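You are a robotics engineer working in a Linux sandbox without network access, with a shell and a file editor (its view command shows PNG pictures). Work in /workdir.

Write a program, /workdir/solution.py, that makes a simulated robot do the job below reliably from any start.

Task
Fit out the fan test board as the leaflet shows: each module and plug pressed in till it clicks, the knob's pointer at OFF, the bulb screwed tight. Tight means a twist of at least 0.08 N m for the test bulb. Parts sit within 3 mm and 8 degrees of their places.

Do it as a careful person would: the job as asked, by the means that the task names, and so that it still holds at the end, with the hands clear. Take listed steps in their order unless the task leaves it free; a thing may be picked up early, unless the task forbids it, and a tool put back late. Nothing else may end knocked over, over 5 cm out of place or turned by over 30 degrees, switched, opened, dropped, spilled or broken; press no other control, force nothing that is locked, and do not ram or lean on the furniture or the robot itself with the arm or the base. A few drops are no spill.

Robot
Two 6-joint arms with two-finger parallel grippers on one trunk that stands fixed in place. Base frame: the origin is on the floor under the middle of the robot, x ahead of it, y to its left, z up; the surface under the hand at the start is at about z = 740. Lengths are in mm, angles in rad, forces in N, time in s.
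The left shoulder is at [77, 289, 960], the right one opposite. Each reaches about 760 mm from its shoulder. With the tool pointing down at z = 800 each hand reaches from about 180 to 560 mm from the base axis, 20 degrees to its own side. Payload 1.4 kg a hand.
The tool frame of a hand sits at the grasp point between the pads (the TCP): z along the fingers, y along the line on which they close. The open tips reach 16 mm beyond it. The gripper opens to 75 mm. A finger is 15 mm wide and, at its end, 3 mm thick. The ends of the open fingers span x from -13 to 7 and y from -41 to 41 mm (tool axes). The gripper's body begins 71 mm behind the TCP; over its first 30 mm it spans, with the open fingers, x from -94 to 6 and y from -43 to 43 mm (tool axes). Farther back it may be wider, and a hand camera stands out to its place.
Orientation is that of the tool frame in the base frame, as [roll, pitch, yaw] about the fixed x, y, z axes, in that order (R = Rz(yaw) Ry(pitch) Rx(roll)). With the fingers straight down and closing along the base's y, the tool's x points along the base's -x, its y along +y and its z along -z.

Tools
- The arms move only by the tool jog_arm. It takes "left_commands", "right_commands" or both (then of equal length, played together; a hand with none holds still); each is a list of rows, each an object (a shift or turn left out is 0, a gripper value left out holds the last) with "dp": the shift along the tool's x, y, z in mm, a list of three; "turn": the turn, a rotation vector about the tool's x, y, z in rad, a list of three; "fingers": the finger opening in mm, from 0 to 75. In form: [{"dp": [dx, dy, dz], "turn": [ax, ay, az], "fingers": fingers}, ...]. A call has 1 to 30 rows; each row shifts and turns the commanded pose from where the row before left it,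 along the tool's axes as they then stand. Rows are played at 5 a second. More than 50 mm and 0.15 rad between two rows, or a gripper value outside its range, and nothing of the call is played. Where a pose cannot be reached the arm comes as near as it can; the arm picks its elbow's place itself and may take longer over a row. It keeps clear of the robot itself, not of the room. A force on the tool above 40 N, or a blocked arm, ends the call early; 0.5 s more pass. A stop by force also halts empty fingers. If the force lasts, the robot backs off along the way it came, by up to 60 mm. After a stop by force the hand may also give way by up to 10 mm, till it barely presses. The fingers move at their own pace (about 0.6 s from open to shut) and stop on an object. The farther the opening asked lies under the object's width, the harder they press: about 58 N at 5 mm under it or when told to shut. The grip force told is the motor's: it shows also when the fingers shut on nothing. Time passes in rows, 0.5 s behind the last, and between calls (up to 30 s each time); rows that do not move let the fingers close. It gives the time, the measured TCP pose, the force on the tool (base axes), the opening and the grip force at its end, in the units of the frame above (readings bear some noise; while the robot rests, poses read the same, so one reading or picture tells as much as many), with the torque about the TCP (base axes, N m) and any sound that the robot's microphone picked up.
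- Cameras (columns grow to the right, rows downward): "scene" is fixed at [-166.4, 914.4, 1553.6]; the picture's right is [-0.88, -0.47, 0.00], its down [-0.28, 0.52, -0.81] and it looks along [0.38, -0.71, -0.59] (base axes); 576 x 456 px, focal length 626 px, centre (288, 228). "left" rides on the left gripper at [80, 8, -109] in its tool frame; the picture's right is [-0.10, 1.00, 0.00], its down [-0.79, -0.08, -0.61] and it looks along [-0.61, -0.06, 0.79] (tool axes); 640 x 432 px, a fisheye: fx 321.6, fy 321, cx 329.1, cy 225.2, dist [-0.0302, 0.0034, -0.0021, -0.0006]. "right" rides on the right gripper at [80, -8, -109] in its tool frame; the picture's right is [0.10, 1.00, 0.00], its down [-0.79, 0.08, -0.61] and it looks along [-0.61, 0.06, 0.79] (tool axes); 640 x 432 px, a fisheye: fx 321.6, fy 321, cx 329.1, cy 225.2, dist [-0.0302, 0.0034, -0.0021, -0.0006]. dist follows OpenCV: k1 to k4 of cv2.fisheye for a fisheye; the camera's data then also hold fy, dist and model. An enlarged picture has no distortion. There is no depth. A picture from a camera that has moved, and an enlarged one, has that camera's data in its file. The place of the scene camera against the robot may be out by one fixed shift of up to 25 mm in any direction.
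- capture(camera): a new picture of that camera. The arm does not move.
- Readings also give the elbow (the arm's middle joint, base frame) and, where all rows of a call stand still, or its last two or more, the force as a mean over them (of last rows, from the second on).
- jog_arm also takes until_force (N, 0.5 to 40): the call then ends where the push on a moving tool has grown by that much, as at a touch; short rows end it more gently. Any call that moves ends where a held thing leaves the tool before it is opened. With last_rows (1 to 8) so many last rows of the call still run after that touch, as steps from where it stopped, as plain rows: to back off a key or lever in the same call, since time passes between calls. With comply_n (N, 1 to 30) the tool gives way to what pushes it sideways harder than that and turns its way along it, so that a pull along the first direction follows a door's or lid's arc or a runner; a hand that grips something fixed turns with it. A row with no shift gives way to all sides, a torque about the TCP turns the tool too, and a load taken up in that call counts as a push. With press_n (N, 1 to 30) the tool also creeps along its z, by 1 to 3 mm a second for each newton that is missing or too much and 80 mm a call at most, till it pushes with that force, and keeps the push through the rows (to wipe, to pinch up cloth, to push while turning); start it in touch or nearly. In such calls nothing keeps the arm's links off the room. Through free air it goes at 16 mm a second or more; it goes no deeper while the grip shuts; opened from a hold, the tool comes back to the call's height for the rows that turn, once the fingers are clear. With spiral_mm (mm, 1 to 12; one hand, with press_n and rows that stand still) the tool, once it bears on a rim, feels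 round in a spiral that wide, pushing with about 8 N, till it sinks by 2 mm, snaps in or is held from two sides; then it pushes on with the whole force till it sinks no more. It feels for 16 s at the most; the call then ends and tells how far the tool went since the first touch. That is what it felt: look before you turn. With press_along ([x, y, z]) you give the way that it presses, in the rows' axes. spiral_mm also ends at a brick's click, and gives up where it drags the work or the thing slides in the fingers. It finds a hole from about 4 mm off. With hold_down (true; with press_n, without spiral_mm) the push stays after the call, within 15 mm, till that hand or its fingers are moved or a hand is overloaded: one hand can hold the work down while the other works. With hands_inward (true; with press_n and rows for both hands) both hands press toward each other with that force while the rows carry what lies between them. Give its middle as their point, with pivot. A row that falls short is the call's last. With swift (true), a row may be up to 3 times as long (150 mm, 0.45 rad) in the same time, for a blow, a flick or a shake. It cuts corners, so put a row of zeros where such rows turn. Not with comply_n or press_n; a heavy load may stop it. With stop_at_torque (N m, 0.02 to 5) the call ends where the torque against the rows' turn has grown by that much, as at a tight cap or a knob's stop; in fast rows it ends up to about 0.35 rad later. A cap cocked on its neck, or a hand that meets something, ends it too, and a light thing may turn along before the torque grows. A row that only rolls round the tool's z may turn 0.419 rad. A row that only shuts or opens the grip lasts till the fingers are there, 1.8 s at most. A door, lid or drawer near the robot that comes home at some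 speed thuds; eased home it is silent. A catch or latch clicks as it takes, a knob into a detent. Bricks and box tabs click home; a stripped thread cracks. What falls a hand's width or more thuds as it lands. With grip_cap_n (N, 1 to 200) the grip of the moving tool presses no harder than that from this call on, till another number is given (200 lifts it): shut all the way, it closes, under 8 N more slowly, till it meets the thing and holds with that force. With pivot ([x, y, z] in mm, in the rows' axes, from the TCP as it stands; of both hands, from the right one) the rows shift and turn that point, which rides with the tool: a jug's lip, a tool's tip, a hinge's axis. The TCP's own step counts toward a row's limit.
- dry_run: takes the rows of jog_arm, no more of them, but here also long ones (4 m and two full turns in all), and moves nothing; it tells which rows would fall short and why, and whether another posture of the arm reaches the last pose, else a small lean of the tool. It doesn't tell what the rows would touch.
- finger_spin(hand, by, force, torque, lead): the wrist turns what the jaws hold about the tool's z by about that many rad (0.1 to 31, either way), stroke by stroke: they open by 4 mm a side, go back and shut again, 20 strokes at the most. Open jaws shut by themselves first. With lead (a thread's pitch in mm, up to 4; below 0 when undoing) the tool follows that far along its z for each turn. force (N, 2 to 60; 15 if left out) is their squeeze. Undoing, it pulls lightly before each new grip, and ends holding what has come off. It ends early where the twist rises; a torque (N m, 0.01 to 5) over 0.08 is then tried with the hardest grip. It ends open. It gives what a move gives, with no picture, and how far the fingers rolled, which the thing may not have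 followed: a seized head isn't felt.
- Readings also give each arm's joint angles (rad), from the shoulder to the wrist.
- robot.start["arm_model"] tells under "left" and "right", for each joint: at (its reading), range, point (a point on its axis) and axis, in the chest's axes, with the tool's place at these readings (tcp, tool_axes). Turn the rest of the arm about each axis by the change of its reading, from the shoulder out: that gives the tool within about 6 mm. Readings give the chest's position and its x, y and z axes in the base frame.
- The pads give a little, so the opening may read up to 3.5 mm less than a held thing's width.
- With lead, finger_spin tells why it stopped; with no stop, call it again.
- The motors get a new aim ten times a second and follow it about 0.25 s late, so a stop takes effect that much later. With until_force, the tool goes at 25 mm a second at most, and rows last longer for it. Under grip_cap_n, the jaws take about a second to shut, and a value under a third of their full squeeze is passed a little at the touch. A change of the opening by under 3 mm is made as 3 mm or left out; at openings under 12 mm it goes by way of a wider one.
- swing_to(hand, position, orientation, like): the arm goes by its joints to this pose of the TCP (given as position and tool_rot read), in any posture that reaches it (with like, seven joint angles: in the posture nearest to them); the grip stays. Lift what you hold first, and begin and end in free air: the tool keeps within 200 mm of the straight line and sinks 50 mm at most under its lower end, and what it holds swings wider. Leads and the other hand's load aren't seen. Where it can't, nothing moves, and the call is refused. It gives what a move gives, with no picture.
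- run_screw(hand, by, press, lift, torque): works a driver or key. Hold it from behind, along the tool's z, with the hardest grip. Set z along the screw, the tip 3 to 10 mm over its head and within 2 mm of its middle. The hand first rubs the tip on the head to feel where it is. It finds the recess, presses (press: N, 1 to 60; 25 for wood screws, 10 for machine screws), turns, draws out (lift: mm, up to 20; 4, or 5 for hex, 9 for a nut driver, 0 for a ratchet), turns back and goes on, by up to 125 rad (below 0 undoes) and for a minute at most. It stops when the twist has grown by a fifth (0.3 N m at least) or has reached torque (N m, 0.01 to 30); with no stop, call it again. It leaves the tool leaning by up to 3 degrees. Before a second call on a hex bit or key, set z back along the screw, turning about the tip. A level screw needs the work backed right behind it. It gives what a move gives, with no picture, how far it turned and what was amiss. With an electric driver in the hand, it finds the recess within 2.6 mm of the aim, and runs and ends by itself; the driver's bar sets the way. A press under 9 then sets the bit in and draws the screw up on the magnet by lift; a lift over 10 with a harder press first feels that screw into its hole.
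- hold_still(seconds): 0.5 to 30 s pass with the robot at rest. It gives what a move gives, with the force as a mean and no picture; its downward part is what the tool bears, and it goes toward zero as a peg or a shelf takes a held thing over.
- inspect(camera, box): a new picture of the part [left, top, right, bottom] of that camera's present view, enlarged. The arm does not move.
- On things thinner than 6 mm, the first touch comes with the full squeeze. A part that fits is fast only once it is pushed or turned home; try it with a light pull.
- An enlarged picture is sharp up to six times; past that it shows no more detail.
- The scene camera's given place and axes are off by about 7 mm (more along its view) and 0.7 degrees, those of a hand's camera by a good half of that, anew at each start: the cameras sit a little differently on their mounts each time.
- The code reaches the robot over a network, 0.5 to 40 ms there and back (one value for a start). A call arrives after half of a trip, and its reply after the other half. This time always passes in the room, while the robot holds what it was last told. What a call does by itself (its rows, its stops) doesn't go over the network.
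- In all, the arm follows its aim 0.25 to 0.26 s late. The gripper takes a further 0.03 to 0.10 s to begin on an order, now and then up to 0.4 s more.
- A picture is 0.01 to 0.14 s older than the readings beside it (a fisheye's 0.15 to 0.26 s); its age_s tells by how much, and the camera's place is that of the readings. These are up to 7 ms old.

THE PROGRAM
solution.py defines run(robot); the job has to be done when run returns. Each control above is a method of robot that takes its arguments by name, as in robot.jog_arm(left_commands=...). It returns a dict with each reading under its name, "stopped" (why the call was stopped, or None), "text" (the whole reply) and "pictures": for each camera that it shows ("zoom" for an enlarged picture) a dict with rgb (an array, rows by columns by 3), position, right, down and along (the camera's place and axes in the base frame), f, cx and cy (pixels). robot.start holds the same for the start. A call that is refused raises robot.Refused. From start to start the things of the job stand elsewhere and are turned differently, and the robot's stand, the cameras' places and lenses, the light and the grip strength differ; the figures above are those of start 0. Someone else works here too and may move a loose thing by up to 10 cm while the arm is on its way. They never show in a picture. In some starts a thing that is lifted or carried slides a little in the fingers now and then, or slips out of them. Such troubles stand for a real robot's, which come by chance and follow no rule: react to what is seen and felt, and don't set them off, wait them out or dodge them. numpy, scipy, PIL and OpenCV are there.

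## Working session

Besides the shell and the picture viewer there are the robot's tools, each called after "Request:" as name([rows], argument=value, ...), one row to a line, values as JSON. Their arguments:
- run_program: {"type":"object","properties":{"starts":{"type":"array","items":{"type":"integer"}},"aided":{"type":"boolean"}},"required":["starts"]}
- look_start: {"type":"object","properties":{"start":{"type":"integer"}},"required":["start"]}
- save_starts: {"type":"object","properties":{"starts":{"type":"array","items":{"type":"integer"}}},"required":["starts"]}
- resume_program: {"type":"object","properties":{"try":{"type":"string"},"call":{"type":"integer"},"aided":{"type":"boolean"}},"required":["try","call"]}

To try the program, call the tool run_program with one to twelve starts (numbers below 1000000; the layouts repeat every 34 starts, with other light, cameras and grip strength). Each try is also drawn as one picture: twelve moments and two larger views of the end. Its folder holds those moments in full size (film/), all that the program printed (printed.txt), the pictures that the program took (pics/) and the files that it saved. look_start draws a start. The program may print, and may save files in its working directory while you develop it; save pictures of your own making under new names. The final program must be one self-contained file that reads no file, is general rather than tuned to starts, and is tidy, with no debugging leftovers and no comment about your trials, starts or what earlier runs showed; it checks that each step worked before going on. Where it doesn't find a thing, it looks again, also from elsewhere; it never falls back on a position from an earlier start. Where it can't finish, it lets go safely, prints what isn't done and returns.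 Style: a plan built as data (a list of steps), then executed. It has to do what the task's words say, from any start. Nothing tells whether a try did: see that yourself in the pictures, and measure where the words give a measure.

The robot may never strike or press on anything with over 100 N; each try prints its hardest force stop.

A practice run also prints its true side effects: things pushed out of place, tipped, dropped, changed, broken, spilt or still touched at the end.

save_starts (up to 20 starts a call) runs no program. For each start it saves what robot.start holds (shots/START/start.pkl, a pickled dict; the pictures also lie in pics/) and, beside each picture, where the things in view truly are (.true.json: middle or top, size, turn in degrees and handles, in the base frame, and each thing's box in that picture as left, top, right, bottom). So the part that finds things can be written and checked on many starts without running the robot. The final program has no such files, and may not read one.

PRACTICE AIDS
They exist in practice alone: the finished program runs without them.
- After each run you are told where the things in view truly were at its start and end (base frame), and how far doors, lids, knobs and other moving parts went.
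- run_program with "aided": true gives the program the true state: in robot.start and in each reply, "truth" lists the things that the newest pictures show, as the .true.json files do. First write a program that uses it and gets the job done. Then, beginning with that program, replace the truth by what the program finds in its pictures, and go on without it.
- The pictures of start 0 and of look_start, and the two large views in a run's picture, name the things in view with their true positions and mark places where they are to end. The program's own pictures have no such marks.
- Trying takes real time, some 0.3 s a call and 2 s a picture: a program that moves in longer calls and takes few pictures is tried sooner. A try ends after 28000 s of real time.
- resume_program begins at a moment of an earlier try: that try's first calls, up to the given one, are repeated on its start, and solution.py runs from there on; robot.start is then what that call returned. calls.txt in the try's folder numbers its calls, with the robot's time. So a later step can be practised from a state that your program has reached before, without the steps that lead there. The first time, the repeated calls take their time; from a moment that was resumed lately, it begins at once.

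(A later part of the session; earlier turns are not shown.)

```bash
cd /workdir && cat src/70_sight.py src/75_hands.py
```

```text
# ---------------------------------------------------------------- looking closely

def look(cell, arm, points):
    """A view of the points that knows what may hide them."""
    view, other = arm.shoot(points), cell.other(arm)
    view.covers = ([(t, 0.4) for t in cell.parts] + finger_covers(other.tool, other.gap, 3)
                   + [(t, -3.5 if t.kind in RACKS else -0.6) for t in cell.fixed if t.kind == "board" or t.kind in RACKS])
    return view


def surroundings(part, margin):
    return part.middle + grid([-1, 1], [-1, 1], [-1, 1]) * (0.6 * part.shape.radius + margin)


def register(cell, view):
    """Moves a view to where the board and its modules show it to be, and gives that motion."""
    A = adjoint(inv(view.camera) @ cell.board)
    box, modules = next(t for t in cell.fixed if t.kind == "board"), [t for t in cell.fitted if t.kind not in LOOSE]
    fit = fit_shape([view], BOARD, cell.board, A.T @ stiffness(1.5, 0.3) @ A, 3.5, box, 900, modules)
    motion = cell.board @ inv(fit.pose) if fit.score > 0.35 else np.eye(4)
    trace("reg %.2f" % fit.score, deg6(offset(view.camera, motion @ view.camera)))  #dev
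    view.move(motion)
    return motion


def locate(cell, arm, part):
    """Measures a part that lies under the hand; one that isn't there is forgotten."""
    view = look(cell, arm, surroundings(part, 22))
    fit = fit_shape([view], part.shape, part.pose, level_prior(part.shape, part.pose, (5, 5, 1.2), (3, 3, 8)), 7, but=part)
    if fit.score < 0.6:
        pose = slide(view, part.shape, part.pose[None], 18)[1][0]
        fit = max(fit, fit_shape([view], part.shape, pose, level_prior(part.shape, pose, (4, 4, 1.2), (3, 3, 12)), 5, but=part),
                  key=lambda fit: fit.score)
    trace("locate %.2f shown %.2f" % (fit.score, fit.shown), deg6(offset(part.pose, fit.pose)))  #dev
    if fit.score < 0.45:
        cell.forget(part)
        raise Trouble(f"the {part.kind} isn't where it was")
    part.pose = best_turn([view], part.kind, fit.pose, level_prior(part.shape, fit.pose, (3, 3, 1), (3, 3, 8)), part).pose


def fit_held(arm, views, tool, turns):
    """Measures where the part sits in the fingers, which may have let it slide; with turns, also how it is turned."""
    part = arm.part
    A = adjoint(shift(z=-11) @ arm.held)
    spread = np.linalg.inv(A.T @ stiffness((3, 0.8, 3), (1.2, 5, 1.2)) @ A)
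    spread[5, 5] += 0.03 * (part.kind in ROUND)
    prior = np.linalg.inv(spread)
    fit = fit_shape(views, part.shape, tool @ arm.held, prior, 3.5, but=part)
    if fit.score < 0.58:
        slips = [shift(x, 0, z + 11) @ frame(ry(a)) @ shift(z=-11) for x, z, a in grid([-6, 0, 6], [0, 7], [-0.25, 0, 0.25])]
        fit = max([fit] + [fit_shape(views, part.shape, tool @ slip @ arm.held, prior, 5, but=part, most=120) for slip in slips],
                  key=lambda fit: fit.score)
    if turns:
        fit = best_turn(views, part.kind, fit.pose, prior, part)
    trace("held %.2f shown %.2f" % (fit.score, fit.shown), deg6(offset(arm.held, inv(tool) @ fit.pose)))  #dev
    if fit.score < 0.4:
        raise Trouble(f"the {part.kind} isn't seen in the fingers")
    arm.held, part.pose = inv(tool) @ fit.pose, fit.pose


def sight(cell, arm, watching):
    """Measures the held part against the board, and gives its pose in the frame of the tool as that reads."""
    part = arm.part
    views = [look(cell, eye, surroundings(part, 45)) for eye in [arm, cell.other(arm)][:1 + watching]]
    tool = register(cell, views[0]) @ arm.tool
    part.pose = tool @ arm.held
    if watching:
        register(cell, views[1])
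    fit_held(arm, views, tool, watching)
    return inv(arm.tool) @ part.pose


def watch(cell, arm):
    """Sets the other hand's camera where it sees the held part's foot from another side, if it can."""
    watcher, part = cell.other(arm), arm.part
    foot = part.shape.corners[part.shape.corners[:, 2] < 0.1]
    foot = apply(part.pose, foot[::1 + len(foot) // 8] - UP)
    target = foot.mean(0)
    q = cell.outlooks(watcher, target, [190, 260, 340])
    eyes = (watcher.model.tool(q) @ watcher.model.mount)[:, :3, 3]
    covers = finger_covers(arm.tool, arm.gap, 3) + [(t, 0.4) for t in cell.parts]
    centres, radii = cell.balls(arm, arm.q)
    rays, own = unit(eyes - target), unit(apply(arm.tool, arm.model.mount[:3, 3]) - target)
    merit = norm(np.cross(rays, own)) - norm(eyes - target) / 400 - 0.4 * abs(rays[:, 2] - 0.4) - 0.1 * abs(q - watcher.q).max(1)
    for k, eye in enumerate(eyes):
        free = (cdist(np.linspace(target, eye, 12), centres[radii > 0]) - radii[radii > 0]).min() > 5
        merit[k] += 2 * free * unhidden(np.vstack([foot, foot - 14 * UP * (part.pose[2, 3] > PLATE + 26)]), eye, covers).mean()
    for k in np.argsort(-merit)[:3]:
        with suppress(Trouble):
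            cell.travel(watcher, q[k], 0)
            trace("watch %.2f" % merit[k], rays[k], own, norm(eyes[k] - target))  #dev
            return True
    return False


# ---------------------------------------------------------------- taking, laying down and pressing in

def opening(cell, arm, part, tool, width):
    """The opening at which the fingers have most room between a part and its neighbours."""
    gaps = np.minimum(width + np.arange(4, 17, 2), 75)
    centres, radii = hand_balls(np.repeat(tool[None], len(gaps), 0), gaps, arm.side)
    room = clearance(centres[:, radii == 0] + 4 * UP, 0, [t for t in cell.fixed + cell.parts if t is not part], 9)
    return gaps[np.minimum(room, (gaps - width) / 2).argmax()]


def approach(cell, part, plan):
    """Hovers over a part and measures it, till the move that plan makes for it suits where it lies."""
    for _ in range(4):
        move, before = plan(part), part.pose
        if np.isinf(move.cost):
            raise Trouble(f"no way to take the {part.kind}")
        arm, tool = move.arm, part.pose @ move.grip
        trace(part.kind, arm.hand, "cost %.1f" % move.cost, desc(tool), ">", desc(move.goal @ move.grip), move.seated)  #dev
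        cell.park(cell.other(arm))
        cell.travel(arm, arm.reach(shift(z=45) @ tool), opening(cell, arm, part, tool, move.width))
        locate(cell, arm, part)
        change = offset(tool, part.pose @ move.grip)
        if norm(change[:3]) < 7 and norm(change[3:]) < 0.1:
            return move
    raise Trouble(f"the {part.kind} can't be made out")


def pick(cell, part, move):
    """Grips the part under the hand, lifts it and measures how it sits."""
    arm, tool = move.arm, part.pose @ move.grip
    room = (arm.gap - move.width) / 2
    above = shift(z=min(part.shape.radius, 16)) @ tool
    arm.glide(above)
    arm.settle(above, mm=(0.3 * room, 0.3 * room, 4), degrees=(2, 2, 2), tries=3)
    arm.glide(tool, 35)
    arm.settle(tool, mm=(1.3, 1.3, 1), degrees=(2.5, 2.5, 2.5), tries=3)
    trace("at grip", deg6(offset(tool, arm.tool)), arm.gap, move.width)  #dev
    arm.grip(max(move.width - 12, 0))
    if not -5 < arm.gap - move.width < 2.5:
        arm.grip(min(move.width + 2 * room, 75))
        raise Trouble(f"the fingers missed the {part.kind}")
    arm.part, arm.held, arm.source = part, inv(arm.tool) @ part.pose, part.pose
    arm.glide(shift(z=45) @ arm.tool)
    fit_held(arm, [look(cell, arm, surroundings(part, 15))], arm.tool, False)


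def release(cell, arm):
    part, arm.part = arm.part, None
    arm.grip(min(opening(cell, arm, part, arm.tool, arm.gap + 1.5), arm.gap + 11))


def withdraw(cell, arm):
    """Lifts the hand, as nearly straight up as it can reach."""
    ways = [shift(z=up) @ arm.tool @ shift(z=-back) for up, back in ((45, 0), (32, 0), (22, 15), (10, 30), (0, 35))]
    arm.glide(next((way for way in ways if np.isfinite(arm.model.joints(way)).all()), arm.tool))


def put_down(cell, arm, goal):
    """Sets the held part down at the pose goal and lets go."""
    part = arm.part
    cell.travel(arm, arm.reach(shift(z=30) @ goal @ inv(arm.held)))
    fit_held(arm, [look(cell, arm, surroundings(part, 15))], arm.tool, False)
    arm.glide(shift(z=6) @ goal @ inv(arm.held))
    arm.settle(shift(z=6) @ goal, arm.held, mm=(2.5, 2.5, 3), degrees=(1, 1, 3), tries=2)
    for _ in range(3):
        height = part.pose[2, 3]
        arm.glide(shift(z=goal[2, 3] - 4 - height) @ arm.tool, 30)
        if height - part.pose[2, 3] < 1.5 or part.pose[2, 3] < goal[2, 3] + 0.3:
            break
    trace("put", deg6(offset(goal, part.pose)))  #dev
    pose = shift(*(part.pose - goal)[:2, 3]) @ goal
    release(cell, arm)
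    part.pose = pose
    withdraw(cell, arm)


def seat_for(cell, arm, seat):
    """Of the part's poses in its seat that look alike, the one that best suits the grip that it is in."""
    goals = seat.pose @ frame(rz(np.linspace(0, 2 * np.pi, LOOKS[arm.part.kind][1] or 24, endpoint=False)))
    tools = goals @ inv(arm.held)
    costs = grip_costs(cell, arm, arm.part, tools, np.full(len(goals), arm.gap), seat.depth + 20, True, slack=2.5)
    if np.isinf(costs).all():
        raise Trouble(f"the {arm.part.kind} can't be seated in this grip")
    return goals[np.argmin(costs + 0.2 * norm(turn_of(tools[:, :3, :3] @ arm.tool[:3, :3].T)))]


def press(arm, pose, aim, force):
    """Leans on the held part, which is at pose, straight down with force N.

    The robot takes a command that leads the hand by much for a blocked arm, so what lies beyond comes as a short thrust.
    """
    q = arm.reach(pose @ inv(aim))
    rest, full = arm.holding(q), arm.pushing(q, force, aim[:3, 3])
    lead = norm(np.subtract(*apply(chain(arm.side, np.array([rest, full]))[0], [-44, 0, -80])))
    steady = rest + (full - rest) * min(1, 92 / (lead + 1))
    arm.send([(arm.command + steady) / 2, steady, steady])
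    if lead > 100 and not arm.heard:
        with suppress(Trouble):
            arm.send([full, full, steady], swift=True)
        trace("thrust", lead, arm.reply["stopped"], arm.heard)  #dev


def land(arm, rim, aim):
    """Lets the held part down by the shoulder alone, which keeps it on its line, and tells whether it went in."""
    arm.nudge(np.eye(6)[1] * ((arm.tool @ aim - rim)[2, 3] + 2.5) / -arm.slopes(aim[:3, 3])[2, 1])
    trace("landed", deg6(offset(rim, arm.tool @ aim)))  #dev
    for force in (7, 13):
        press(arm, shift(z=-1) @ arm.tool @ aim, aim, force)
        trace("leaned", deg6(offset(rim, arm.tool @ aim)))  #dev
        if (rim - arm.tool @ aim)[2, 3] > 2.5:
            return True
    return False


def enter(cell, arm, seat):
    """Lines the held part up over its seat and starts it in; gives its goal and its pose in the tool's frame."""
    part, watching, misses = arm.part, False, 0
    for _ in range(24):
        goal = seat_for(cell, arm, seat)
        rim = shift(z=seat.depth) @ goal
        off = offset(part.pose, rim)
        if norm(off[:2]) > 15 or norm(off[3:]) > 0.2:
            cell.park(cell.other(arm))
            cell.travel(arm, arm.reach(shift(z=20) @ rim @ inv(arm.held)))
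            watching = False
        if not watching and (part.kind == "capacitor" or misses > 1):
            watching = watch(cell, arm)
        aim = sight(cell, arm, watching)
        sweep = arm.slopes(aim[:3, 3])[:3, 1]
        low = shift(*(4 * sweep / sweep[2])) @ rim
        off = offset(part.pose, low)
        trace("seen", deg6(-off))  #dev
        if norm(off[:2]) > 15 or norm(off[3:]) > 0.2:
            continue
        if norm(off[:2]) > 5 or norm(off[3:]) > 0.08:
            arm.glide(shift(z=max(-off[2], 3)) @ low @ inv(aim), 40)
        if norm(off[:3]) > 4 or norm(off[3:]) > 0.05:
            arm.glide(low @ inv(aim), 40)
        before = arm.tool @ aim
        worst = arm.settle(low, aim, (0.3, 0.3, 2.2), (1.5, 1.5, 0.6), 4, sweep[:2] / sweep[2])
        trace("settled %.1f" % worst, deg6(offset(low, arm.tool @ aim)))  #dev
        if norm(off[:3]) > 4 or norm(off[3:]) > 0.05 or norm(offset(before, arm.tool @ aim)[:2]) > 1.2 or worst > 1.7:
            continue
        if land(arm, rim, aim):
            return goal, aim
        misses += 1
        arm.send([arm.holding(arm.q)])
        sight(cell, arm, watching)  #dev
        trace("missed", deg6(offset(rim, part.pose)))  #dev
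        arm.glide(shift(z=6) @ arm.tool, 35)
        if misses == 6:
            break
    raise Trouble(f"the {part.kind} won't enter")


def height_in_seat(cell, arm, part, goal):
    """How far a part that is in its seat stands above its goal."""
    view = look(cell, arm, surroundings(part, 45))
    register(cell, view)
    prior = stiffness((0.3, 0.3, 4), (0.7, 0.7, 1))
    fit = max((fit_shape([view], part.shape, shift(z=z) @ goal, prior, 2, but=part) for z in (0, 3, 6, 9, 12)), key=lambda fit: fit.score)
    trace("in seat %.2f shown %.2f" % (fit.score, fit.shown), deg6(offset(goal, fit.pose)))  #dev
    if fit.score < 0.35:
        raise Trouble(f"the {part.kind} isn't seen in its seat")
    return (fit.pose - goal)[2, 3]


def insert(cell, arm, seat):
    """Presses the held part into its seat till it clicks, lets go and checks that it is home."""
    part = arm.part
    arm.heard.clear()
    goal, aim = enter(cell, arm, seat)
    arm.glide(goal @ inv(aim), 35)
    for force in (12, 19, 24, 29, 34):
        if not arm.heard:
            press(arm, goal, aim, force)
            trace("F", force, deg6(offset(goal, arm.tool @ aim)), arm.reply[arm.hand + "_wrist_force"], arm.heard)  #dev
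    press(arm, goal, aim, 0)
    height_in_seat(cell, arm, part, goal)
    release(cell, arm)
    part.pose = goal
    cell.fitted.append(part)
    cell.park(cell.other(arm))
    withdraw(cell, arm)
```

```bash
cd /workdir && cat src/30_vision.py src/47_find.py
```

```text
# ---------------------------------------------------------------- fitting shapes to pictures

class View:
    """An undistorted picture with its camera's pose and the things that may hide part of it."""

    def __init__(self, picture, camera, hand, white):
        self.rgb, self.f, self.white = picture["rgb"], picture["f"], np.float32(white)
        self.middle = np.array([picture["cx"], picture["cy"]]) - 0.5
        self.size = np.array(self.rgb.shape[1::-1])
        self.camera, self.eye, self.hand, self.covers = camera, camera[:3, 3], hand, []
        self.levels, self.maps = {}, {}

    def level(self, k):
        """Brightness and two colour differences, at 1 / 2 ** k of the full size."""
        if k not in self.levels:
            if k:
                self.levels[k] = cv2.pyrDown(self.level(k - 1))
            else:
                smooth = cv2.GaussianBlur(self.rgb.astype(np.float32), (0, 0), 0.7)
                self.levels[k] = cv2.transform(smooth, OPPONENT)
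        return self.levels[k]

    def pixels(self, points):
        c = apply(inv(self.camera), points)
        return c[..., :2] / np.maximum(c[..., 2:], 1) * self.f + self.middle

    def ground(self, uv, z):
        """The points at the height z that show at these pixels."""
        rays = np.concatenate([(uv - self.middle) / self.f, np.ones_like(uv[..., :1])], -1) @ self.camera[:3, :3].T
        return self.eye + rays * ((z - self.eye[2]) / np.minimum(rays[..., 2:], -0.02))

    def shows(self, points, but=None):
        """Which points fall in the picture and are hidden by nothing."""
        uv = self.pixels(points)
        return ((uv > 3) & (uv < self.size - 4)).all(1) & unhidden(points, self.eye, self.hand + self.covers, but)

    def move(self, motion):
        """Puts the camera and its hand elsewhere."""
        self.camera = motion @ self.camera
        self.eye = self.camera[:3, 3]
        for thing, _ in self.hand:
            thing.pose = motion @ thing.pose

    def edges(self, shape, pose, most, but=None):
        """At most so many evenly spread edge samples of the shape that show, and the share that shows."""
        index, _ = shape.seen_from(apply(inv(pose), self.eye))
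        if len(index) > most:
            total = np.cumsum(shape.weights[index])
            index = index[np.searchsorted(total, (np.arange(most) + 0.5) / most * total[-1])]
        good = self.shows(apply(pose, shape.points[index]), but=but)
        return index[good], good.mean() if len(good) else 0.0

    def lines(self, shape, pose, index):
        """Pixels and normals of edge samples, and how a twist of the shape moves them along the normals."""
        T = inv(self.camera) @ pose
        local = shape.points[index]
        c, d = apply(T, local), shape.tangents[index] @ T[:3, :3].T
        flat = c[:, :2] / c[:, 2:]
        along = unit(d[:, :2] - flat * d[:, 2:])
        normal = np.c_[-along[:, 1], along[:, 0]]
        pull = (np.c_[normal, -(normal * flat).sum(1)] * self.f / c[:, 2:]) @ T[:3, :3]
        return flat * self.f + self.middle, normal, np.c_[pull, np.cross(local, pull)]

    def crossings(self, uv, normal, reach):
        """Offsets and strengths of the picture's edges across each line, within reach pixels."""
        k = int(np.clip(math.floor(math.log2(reach / 7)), 0, 3))
        step = 2 ** k * 0.7
        count = int(reach / step) + 2
        offsets = np.arange(-count, count + 1) * step
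        along = np.c_[normal[:, 1], -normal[:, 0]] * 2 ** k * 1.3
        base = uv[:, None] + offsets[:, None] * normal[:, None]
        left, mid, right = (cv2.remap(self.level(k), ((base + s * along[:, None]) / 2 ** k).astype(np.float32), None,
                                      cv2.INTER_LINEAR, borderMode=cv2.BORDER_REPLICATE) for s in (-1, 0, 1))
        profile = (left + mid + right) / 3
        across = np.linalg.norm(profile[:, 2:] - profile[:, :-2], axis=2) / 1.4
        aslant = np.linalg.norm(left - right, axis=2)[:, 2:-2] / 2.6
        a, b, c = across[:, :-2], across[:, 1:-1], across[:, 2:]
        peak = (b > a) & (b >= c)
        fine = np.where(peak, 0.5 * (a - c) / np.minimum(a - 2 * b + c, -1e-9), 0)
        grain = 0.022 * (profile[:, 2:-2, 0] + 14)
        strength = peak * b ** 2 / (b ** 2 + 4 * aslant ** 2 + grain ** 2) * np.sqrt(b / (b.max(1, keepdims=True) + 1e-9))
        return offsets[2:-2] + fine * step, strength


Fit = namedtuple("Fit", "pose score information shown")


def fit_shape(views, shape, pose, prior, reach, but=None, most=220, riders=()):
    """Refines a pose on the edges in the views, searching reach mm at first.

    prior is the information matrix of pose, in the shape's frame; riders are things that move with it.
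    """
    members = [(shape, np.eye(4), but)] + [(t.shape, inv(pose) @ t.pose, t) for t in riders]
    T, score, shown, information = pose, 0.0, 0.0, np.zeros((6, 6))
    for stage, span in enumerate([reach * 0.45 ** k for k in range(6) if reach * 0.45 ** k > 0.55] + [0.5, 0.5]):
        if stage % 2 == 0:
            samples = [[view.edges(s, T @ place, most if s is shape else 90, own) for s, place, own in members] for view in views]
            shown = max(sample[0][1] for sample in samples)
        rows = []
        for view, sample in zip(views, samples):
            lines = [view.lines(s, T @ place, index) for (s, place, _), (index, _) in zip(members, sample)]
            uv, normal = (np.vstack([line[k] for line in lines]) for k in (0, 1))
            if len(uv) >= 8:
                pixels = max(span * view.f / norm(apply(T, shape.centre) - view.eye), 2.2)
                slopes = np.vstack([line[2] @ adjoint(inv(member[1])) for line, member in zip(lines, members)])
                rows.append((slopes, *view.crossings(uv, normal, pixels * 1.3), pixels / 2))
        if not rows:
            return Fit(T, 0.0, np.zeros((6, 6)), 0.0)
        x, away = np.zeros(6), twist_of(inv(pose) @ T)
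        for _ in range(5):
            information, push, hits = np.zeros((6, 6)), np.zeros(6), []
            for slopes, offsets, strength, sigma in rows:
                w = strength * np.exp(-0.5 * ((offsets - (slopes @ x)[:, None]) / sigma) ** 2)
                total = w.sum(1)
                goal = (w * offsets).sum(1) / (total + 1e-9)
                weight = total / (total + 0.2) / (4 * sigma ** 2)
                information += slopes.T @ (slopes * weight[:, None])
                push += slopes.T @ (goal * weight)
                hits.append(w.max(1))
            x = np.linalg.solve(information + prior, push - prior @ away)
        T = T @ twist(x)
        score = float(np.concatenate(hits).mean())
    return Fit(T, score, information, shown)


# ---------------------------------------------------------------- finding parts in pictures

def level_prior(shape, pose, mm, degrees):
    """Information on a shape's pose whose middle is known to so many mm and degrees along the base's axes."""
    A = adjoint(frame(pose[:3, :3]) @ frame(p=-shape.centre))
    return A.T @ stiffness(mm, degrees) @ A


def ridges(view, k):
    """How much of an edge lies near each pixel of a level, for eight directions, with a border of 64 pixels."""
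    if k not in view.maps:
        gx, gy = (cv2.Sobel(view.level(k), cv2.CV_32F, *axes, scale=1 / 8) for axes in ((1, 0), (0, 1)))
        a, b = (gx * gx - gy * gy).sum(2), 2 * (gx * gy).sum(2)
        power = np.hypot(a, b) + 1e-6
        sharp = power / (power + (0.022 * (view.level(k)[..., 0] + 14)) ** 2) * np.sqrt(power / cv2.dilate(power, np.ones((5, 5))))
        maps = []
        for angle in np.arange(8) * np.pi / 4:
            ridge = cv2.dilate(sharp * np.maximum((a * math.cos(angle) + b * math.sin(angle)) / power, 0) ** 2, np.ones((3, 3)))
            maps.append(np.pad(cv2.GaussianBlur(ridge, (0, 0), 0.8) - 0.5 * cv2.blur(ridge, (19, 19)), 64))
        view.maps[k] = np.float32(maps)
    return view.maps[k]


def tints(view):
    """Hue and brightness against the table near by, at half the size."""
    if "tints" not in view.maps:
        rgb = cv2.pyrDown(view.rgb.astype(np.float32)) / view.white + 1
        bright = rgb.mean(2, keepdims=True)
        wood = np.exp(-np.square((rgb / bright - TABLE_HUE) / 0.05).sum(2, keepdims=True)) + 1e-4
        coarse = cv2.GaussianBlur(cv2.resize(np.dstack([bright * wood, wood]), (40, 40), interpolation=cv2.INTER_AREA), (0, 0), 5)
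        light = cv2.resize(coarse[..., 0] / coarse[..., 1], rgb.shape[1::-1])
        view.maps["tints"] = np.float32(np.dstack([rgb / bright, np.log(bright[..., 0] / light)]))
    return view.maps["tints"]


@cache
def core(shape):
    """Points well inside a shape."""
    points = grid(*np.linspace(shape.low, shape.high, 11).T)
    points = points[shape.distance(points) < -3.5]
    return points[np.linspace(0, len(points) - 1, 40).astype(int)]


def colour_match(view, kind, pose):
    """From 0 to 1, how well the picture has the kind's colour where the part would be."""
    uv = np.clip(view.pixels(apply(pose, core(SHAPES[kind]))), 0, view.size - 1).astype(int) // 2
    seen, colour = tints(view)[uv[:, 1], uv[:, 0]], np.array(LOOKS[kind][0])
    hue = colour[:3] - 1
    share = np.clip((seen[:, :3] - 1) @ hue / (hue @ hue), 0.65, 1.4)
    astray = norm(seen[:, :3] - 1 - share[:, None] * hue) / (0.055 + 0.13 * norm(hue))
    lighter = seen[:, 3] - math.log(colour[3])
    dark = np.where(lighter > 0, lighter / (0.22 if colour[3] > 0.85 else 0.4), lighter / (0.3 if colour[3] > 0.85 else 0.9))
    return np.sort(np.exp(-0.5 * (astray ** 2 + dark ** 2)))[16:].mean()


@cache
def outline(shape, direction):
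    """A few edge samples that show from a direction."""
    index = shape.seen_from(shape.centre + 350 * unit(np.array(direction, float)))[0]
    total = np.cumsum(shape.weights[index])
    return index[np.searchsorted(total, (np.arange(64) + 0.5) / 64 * total[-1])]


def slide(view, shape, poses, reach):
    """Shifts each pose, level and by up to reach mm, to where its edges lie best; gives the scores and the poses."""
    middles = apply(poses, shape.centre)
    scale = view.f / norm(middles[0] - view.eye)
    k = int(np.clip(round(math.log2(scale / 0.85)), 0, 3))
    index = np.array([outline(shape, tuple(d)) for d in np.rint(4 * unit(apply(inv(poses), view.eye) - shape.centre)).tolist()])
    uv, ahead = (view.pixels(apply(poses, shape.points[index] + s * shape.tangents[index])) / 2 ** k for s in (0, 1))
    maps = ridges(view, k)
    height, width = maps.shape[1:]
    span = min(int(reach * scale / 2 ** k), 30)
    offsets = grid(*[np.arange(-span, span + 1, 2)] * 2).astype(int)
    cells = np.clip(np.rint(uv) + 64, 31, [width - 32, height - 32]).astype(int)
    slants = (np.rint(heading(ahead - uv) / (np.pi / 8)).astype(int) + 4) % 8
    scores = maps.take(((slants * height + cells[..., 1]) * width + cells[..., 0])[..., None] + offsets @ [1, width]).mean(1)
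    moved = view.ground(view.pixels(middles) + offsets[scores.argmax(1)] * 2 ** k, middles[:, 2:])
    return scores.max(1), frame(p=moved - middles) @ poses


def lies(kind, usual):
    """The ways in which a part may lie: the usual ones, or all of them."""
    poses = rests(kind)
    if kind == "capacitor":
        poses = [*poses, *[shift(z=20) @ frame(ry(a)) @ frame(p=-SHAPES[kind].centre) for a in (0.85, 2.2)]]
    return poses[:2 if kind in ("bulb", "capacitor", "fuse carrier") else 1] if usual else poses


def guesses(view, kinds, uv, floor, usual):
    """The kinds and poses that may explain what shows round a pixel, the likeliest first."""
    found = []
    for kind in kinds:
        shape = SHAPES[kind]
        for rest in lies(kind, usual):
            upright = abs(rest[2, 2]) > 0.99
            count = 1 if upright and not LOOKS[kind][1] else 26 // (LOOKS[kind][1] if upright else 1)
            place = view.ground(uv, floor + apply(rest, shape.centre)[2]) * [1, 1, 0] + floor * UP
            scores, poses = slide(view, shape, frame(rz(np.arange(count) * np.pi / 13), place) @ rest, 0.8 * shape.radius + 3)
            pose = poses[scores.argmax()]
            found.append((scores.max() * (0.25 + colour_match(view, kind, pose)), kind, pose))
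    return sorted(found, key=lambda guess: -guess[0])


def best_turn(views, kind, pose, prior, but=None):
    """The best fit among the turns of a part about its own axis that look nearly alike."""
    count = {"knob": 12, "capacitor": 6, "bulb": 1}.get(kind, 2 if LOOKS[kind][1] == 1 else 1)
    turns = frame(rz(np.arange(count) * 2 * np.pi / max(LOOKS[kind][1], 1) / count))
    return max((fit_shape(views, SHAPES[kind], pose @ T, adjoint(T).T @ prior @ adjoint(T), 2.5, but=but) for T in turns),
               key=lambda fit: fit.score)


def recognise(view, kinds, uv, floor=TABLE, usual=True):
    """The merit, kind and pose of the part that shows round a pixel."""
    best = (0, None, None)
    ranked = guesses(view, kinds, uv, floor, usual)[:4]
    for rank, kind, pose in ranked:
        if rank > max(0.2, 0.62 * ranked[0][0]):
            shape = SHAPES[kind]
            fit = fit_shape([view], shape, pose, level_prior(shape, pose, (5, 5, 1.5), (4, 4, 12)), 4.5, most=120)
            merit = fit.score * (0.35 + 0.65 * colour_match(view, kind, fit.pose)) * min(1, fit.shown + 0.35)
            best = max(best, (merit * (shape.radius / 30) ** 0.15, kind, fit.pose), key=lambda entry: entry[0])
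    return best


def paint(mask, view, shape, pose):
    corners = apply(pose, shape.corners)
    if len(corners) <= 8:
        corners = np.linspace(corners[:, None], corners, 12).reshape(-1, 3)
    corners = corners[apply(inv(view.camera), corners)[:, 2] > 15]
    if len(corners) > 2:
        cv2.fillConvexPoly(mask, cv2.convexHull(np.int32(view.pixels(corners) / 2)), 1)


def spots(view, explained):
    """Pixels round which there are edges that none of the explained things account for."""
    mask = np.zeros(view.level(1).shape[:2], np.uint8)
    for thing in explained:
        paint(mask, view, thing.shape, thing.pose)
    edges = np.maximum(ridges(view, 1).max(0)[64:-64, 64:-64] - 0.3, 0) * (1 - cv2.dilate(mask, np.ones((7, 7))))
    size = view.f / (view.eye[2] - TABLE) / 2
    density = cv2.GaussianBlur(edges, (0, 0), 11 * size)
    peaks = (density == cv2.dilate(density, np.ones((int(16 * size) | 1,) * 2))) & (density > 0.025)
    return np.argwhere(peaks)[:, ::-1] * 2.0


def find_parts(views, wanted, board, known, usual=True):
    """Looks in the views for the wanted kinds, among all that the known things don't account for."""
    found, wanted = [], list(wanted)
    solid = [t for t in known if t.kind not in ("table", "wall", "beam")]
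    hidden = [t for t in solid if t.kind not in RACKS and (usual or t.kind != "board")]
    seeds = []
    for view in views:
        view.covers = [(t, -1.0) for t in solid]
        for uv in spots(view, [t for t, _ in view.hand] + hidden):
            place = view.ground(uv, TABLE + 15)
            on_table = apply(inv(board), place)[:2]
            if (on_table > TABLE_LOW - 25).all() and (on_table < TABLE_HIGH + 10).all():
                seeds.append((unit(view.eye - place)[2] * min(1, np.minimum(uv, view.size - uv).min() / 70), view, uv))
    seeds.sort(key=lambda seed: -seed[0])
    results = {}
    for least in (0.62, 0.52, 0.42):
        for n, (_, view, uv) in enumerate(seeds):
            if not wanted or any(t.shape.hides(apply(inv(t.pose), view.ground(uv[None], TABLE)), apply(inv(t.pose), view.eye), 3)[0] for t in found):
                continue
            if n not in results or results[n][0] > 0.3:
                floors = [TABLE] + [PLATE + 8] * (not usual and BOARD_BOX.distance(apply(inv(board), view.ground(uv[None], PLATE)))[0] < 25)
                results[n] = max((recognise(view, sorted(set(wanted)), uv, floor, usual) for floor in floors), key=lambda entry: entry[0])
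            merit, kind, pose = results[n]
            if merit > least and clearance(apply(pose, core(SHAPES[kind])), 0, [t for t in solid + found if t.kind not in RACKS]) > -1:
                found.append(Thing(kind, best_turn([view], kind, pose, level_prior(SHAPES[kind], pose, 2, (6, 6, 12))).pose))
                found[-1].merit = merit
                wanted.remove(kind)
                for other in views:
                    other.covers.append((found[-1], 0.5))
    return found


def find_racks(views, board):
    """The two racks to the right of the board."""
    racks = []
    for kind, (place, shape) in RACKS.items():
        guess = board @ shift(*place, TABLE - PLATE)
        fits = []
        for view in sorted(views, key=lambda view: -view.edges(shape, guess, 40)[1] - unit(view.eye - guess[:3, 3])[2])[:3]:
            scores, poses = slide(view, shape, guess @ frame(rz(np.radians(np.arange(-9, 10, 1.5)))), 30)
            pose = poses[scores.argmax()]
            fits.append(fit_shape([view], shape, pose, stiffness((5, 5, 0.7), (0.5, 0.5, 3)), 4))
        fit = max(fits, key=lambda fit: fit.score * fit.shown)
        racks.append(Thing(kind, fit.pose, shape) if fit.score > 0.45 else Thing(kind, guess, shape, 15))
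    return racks
```

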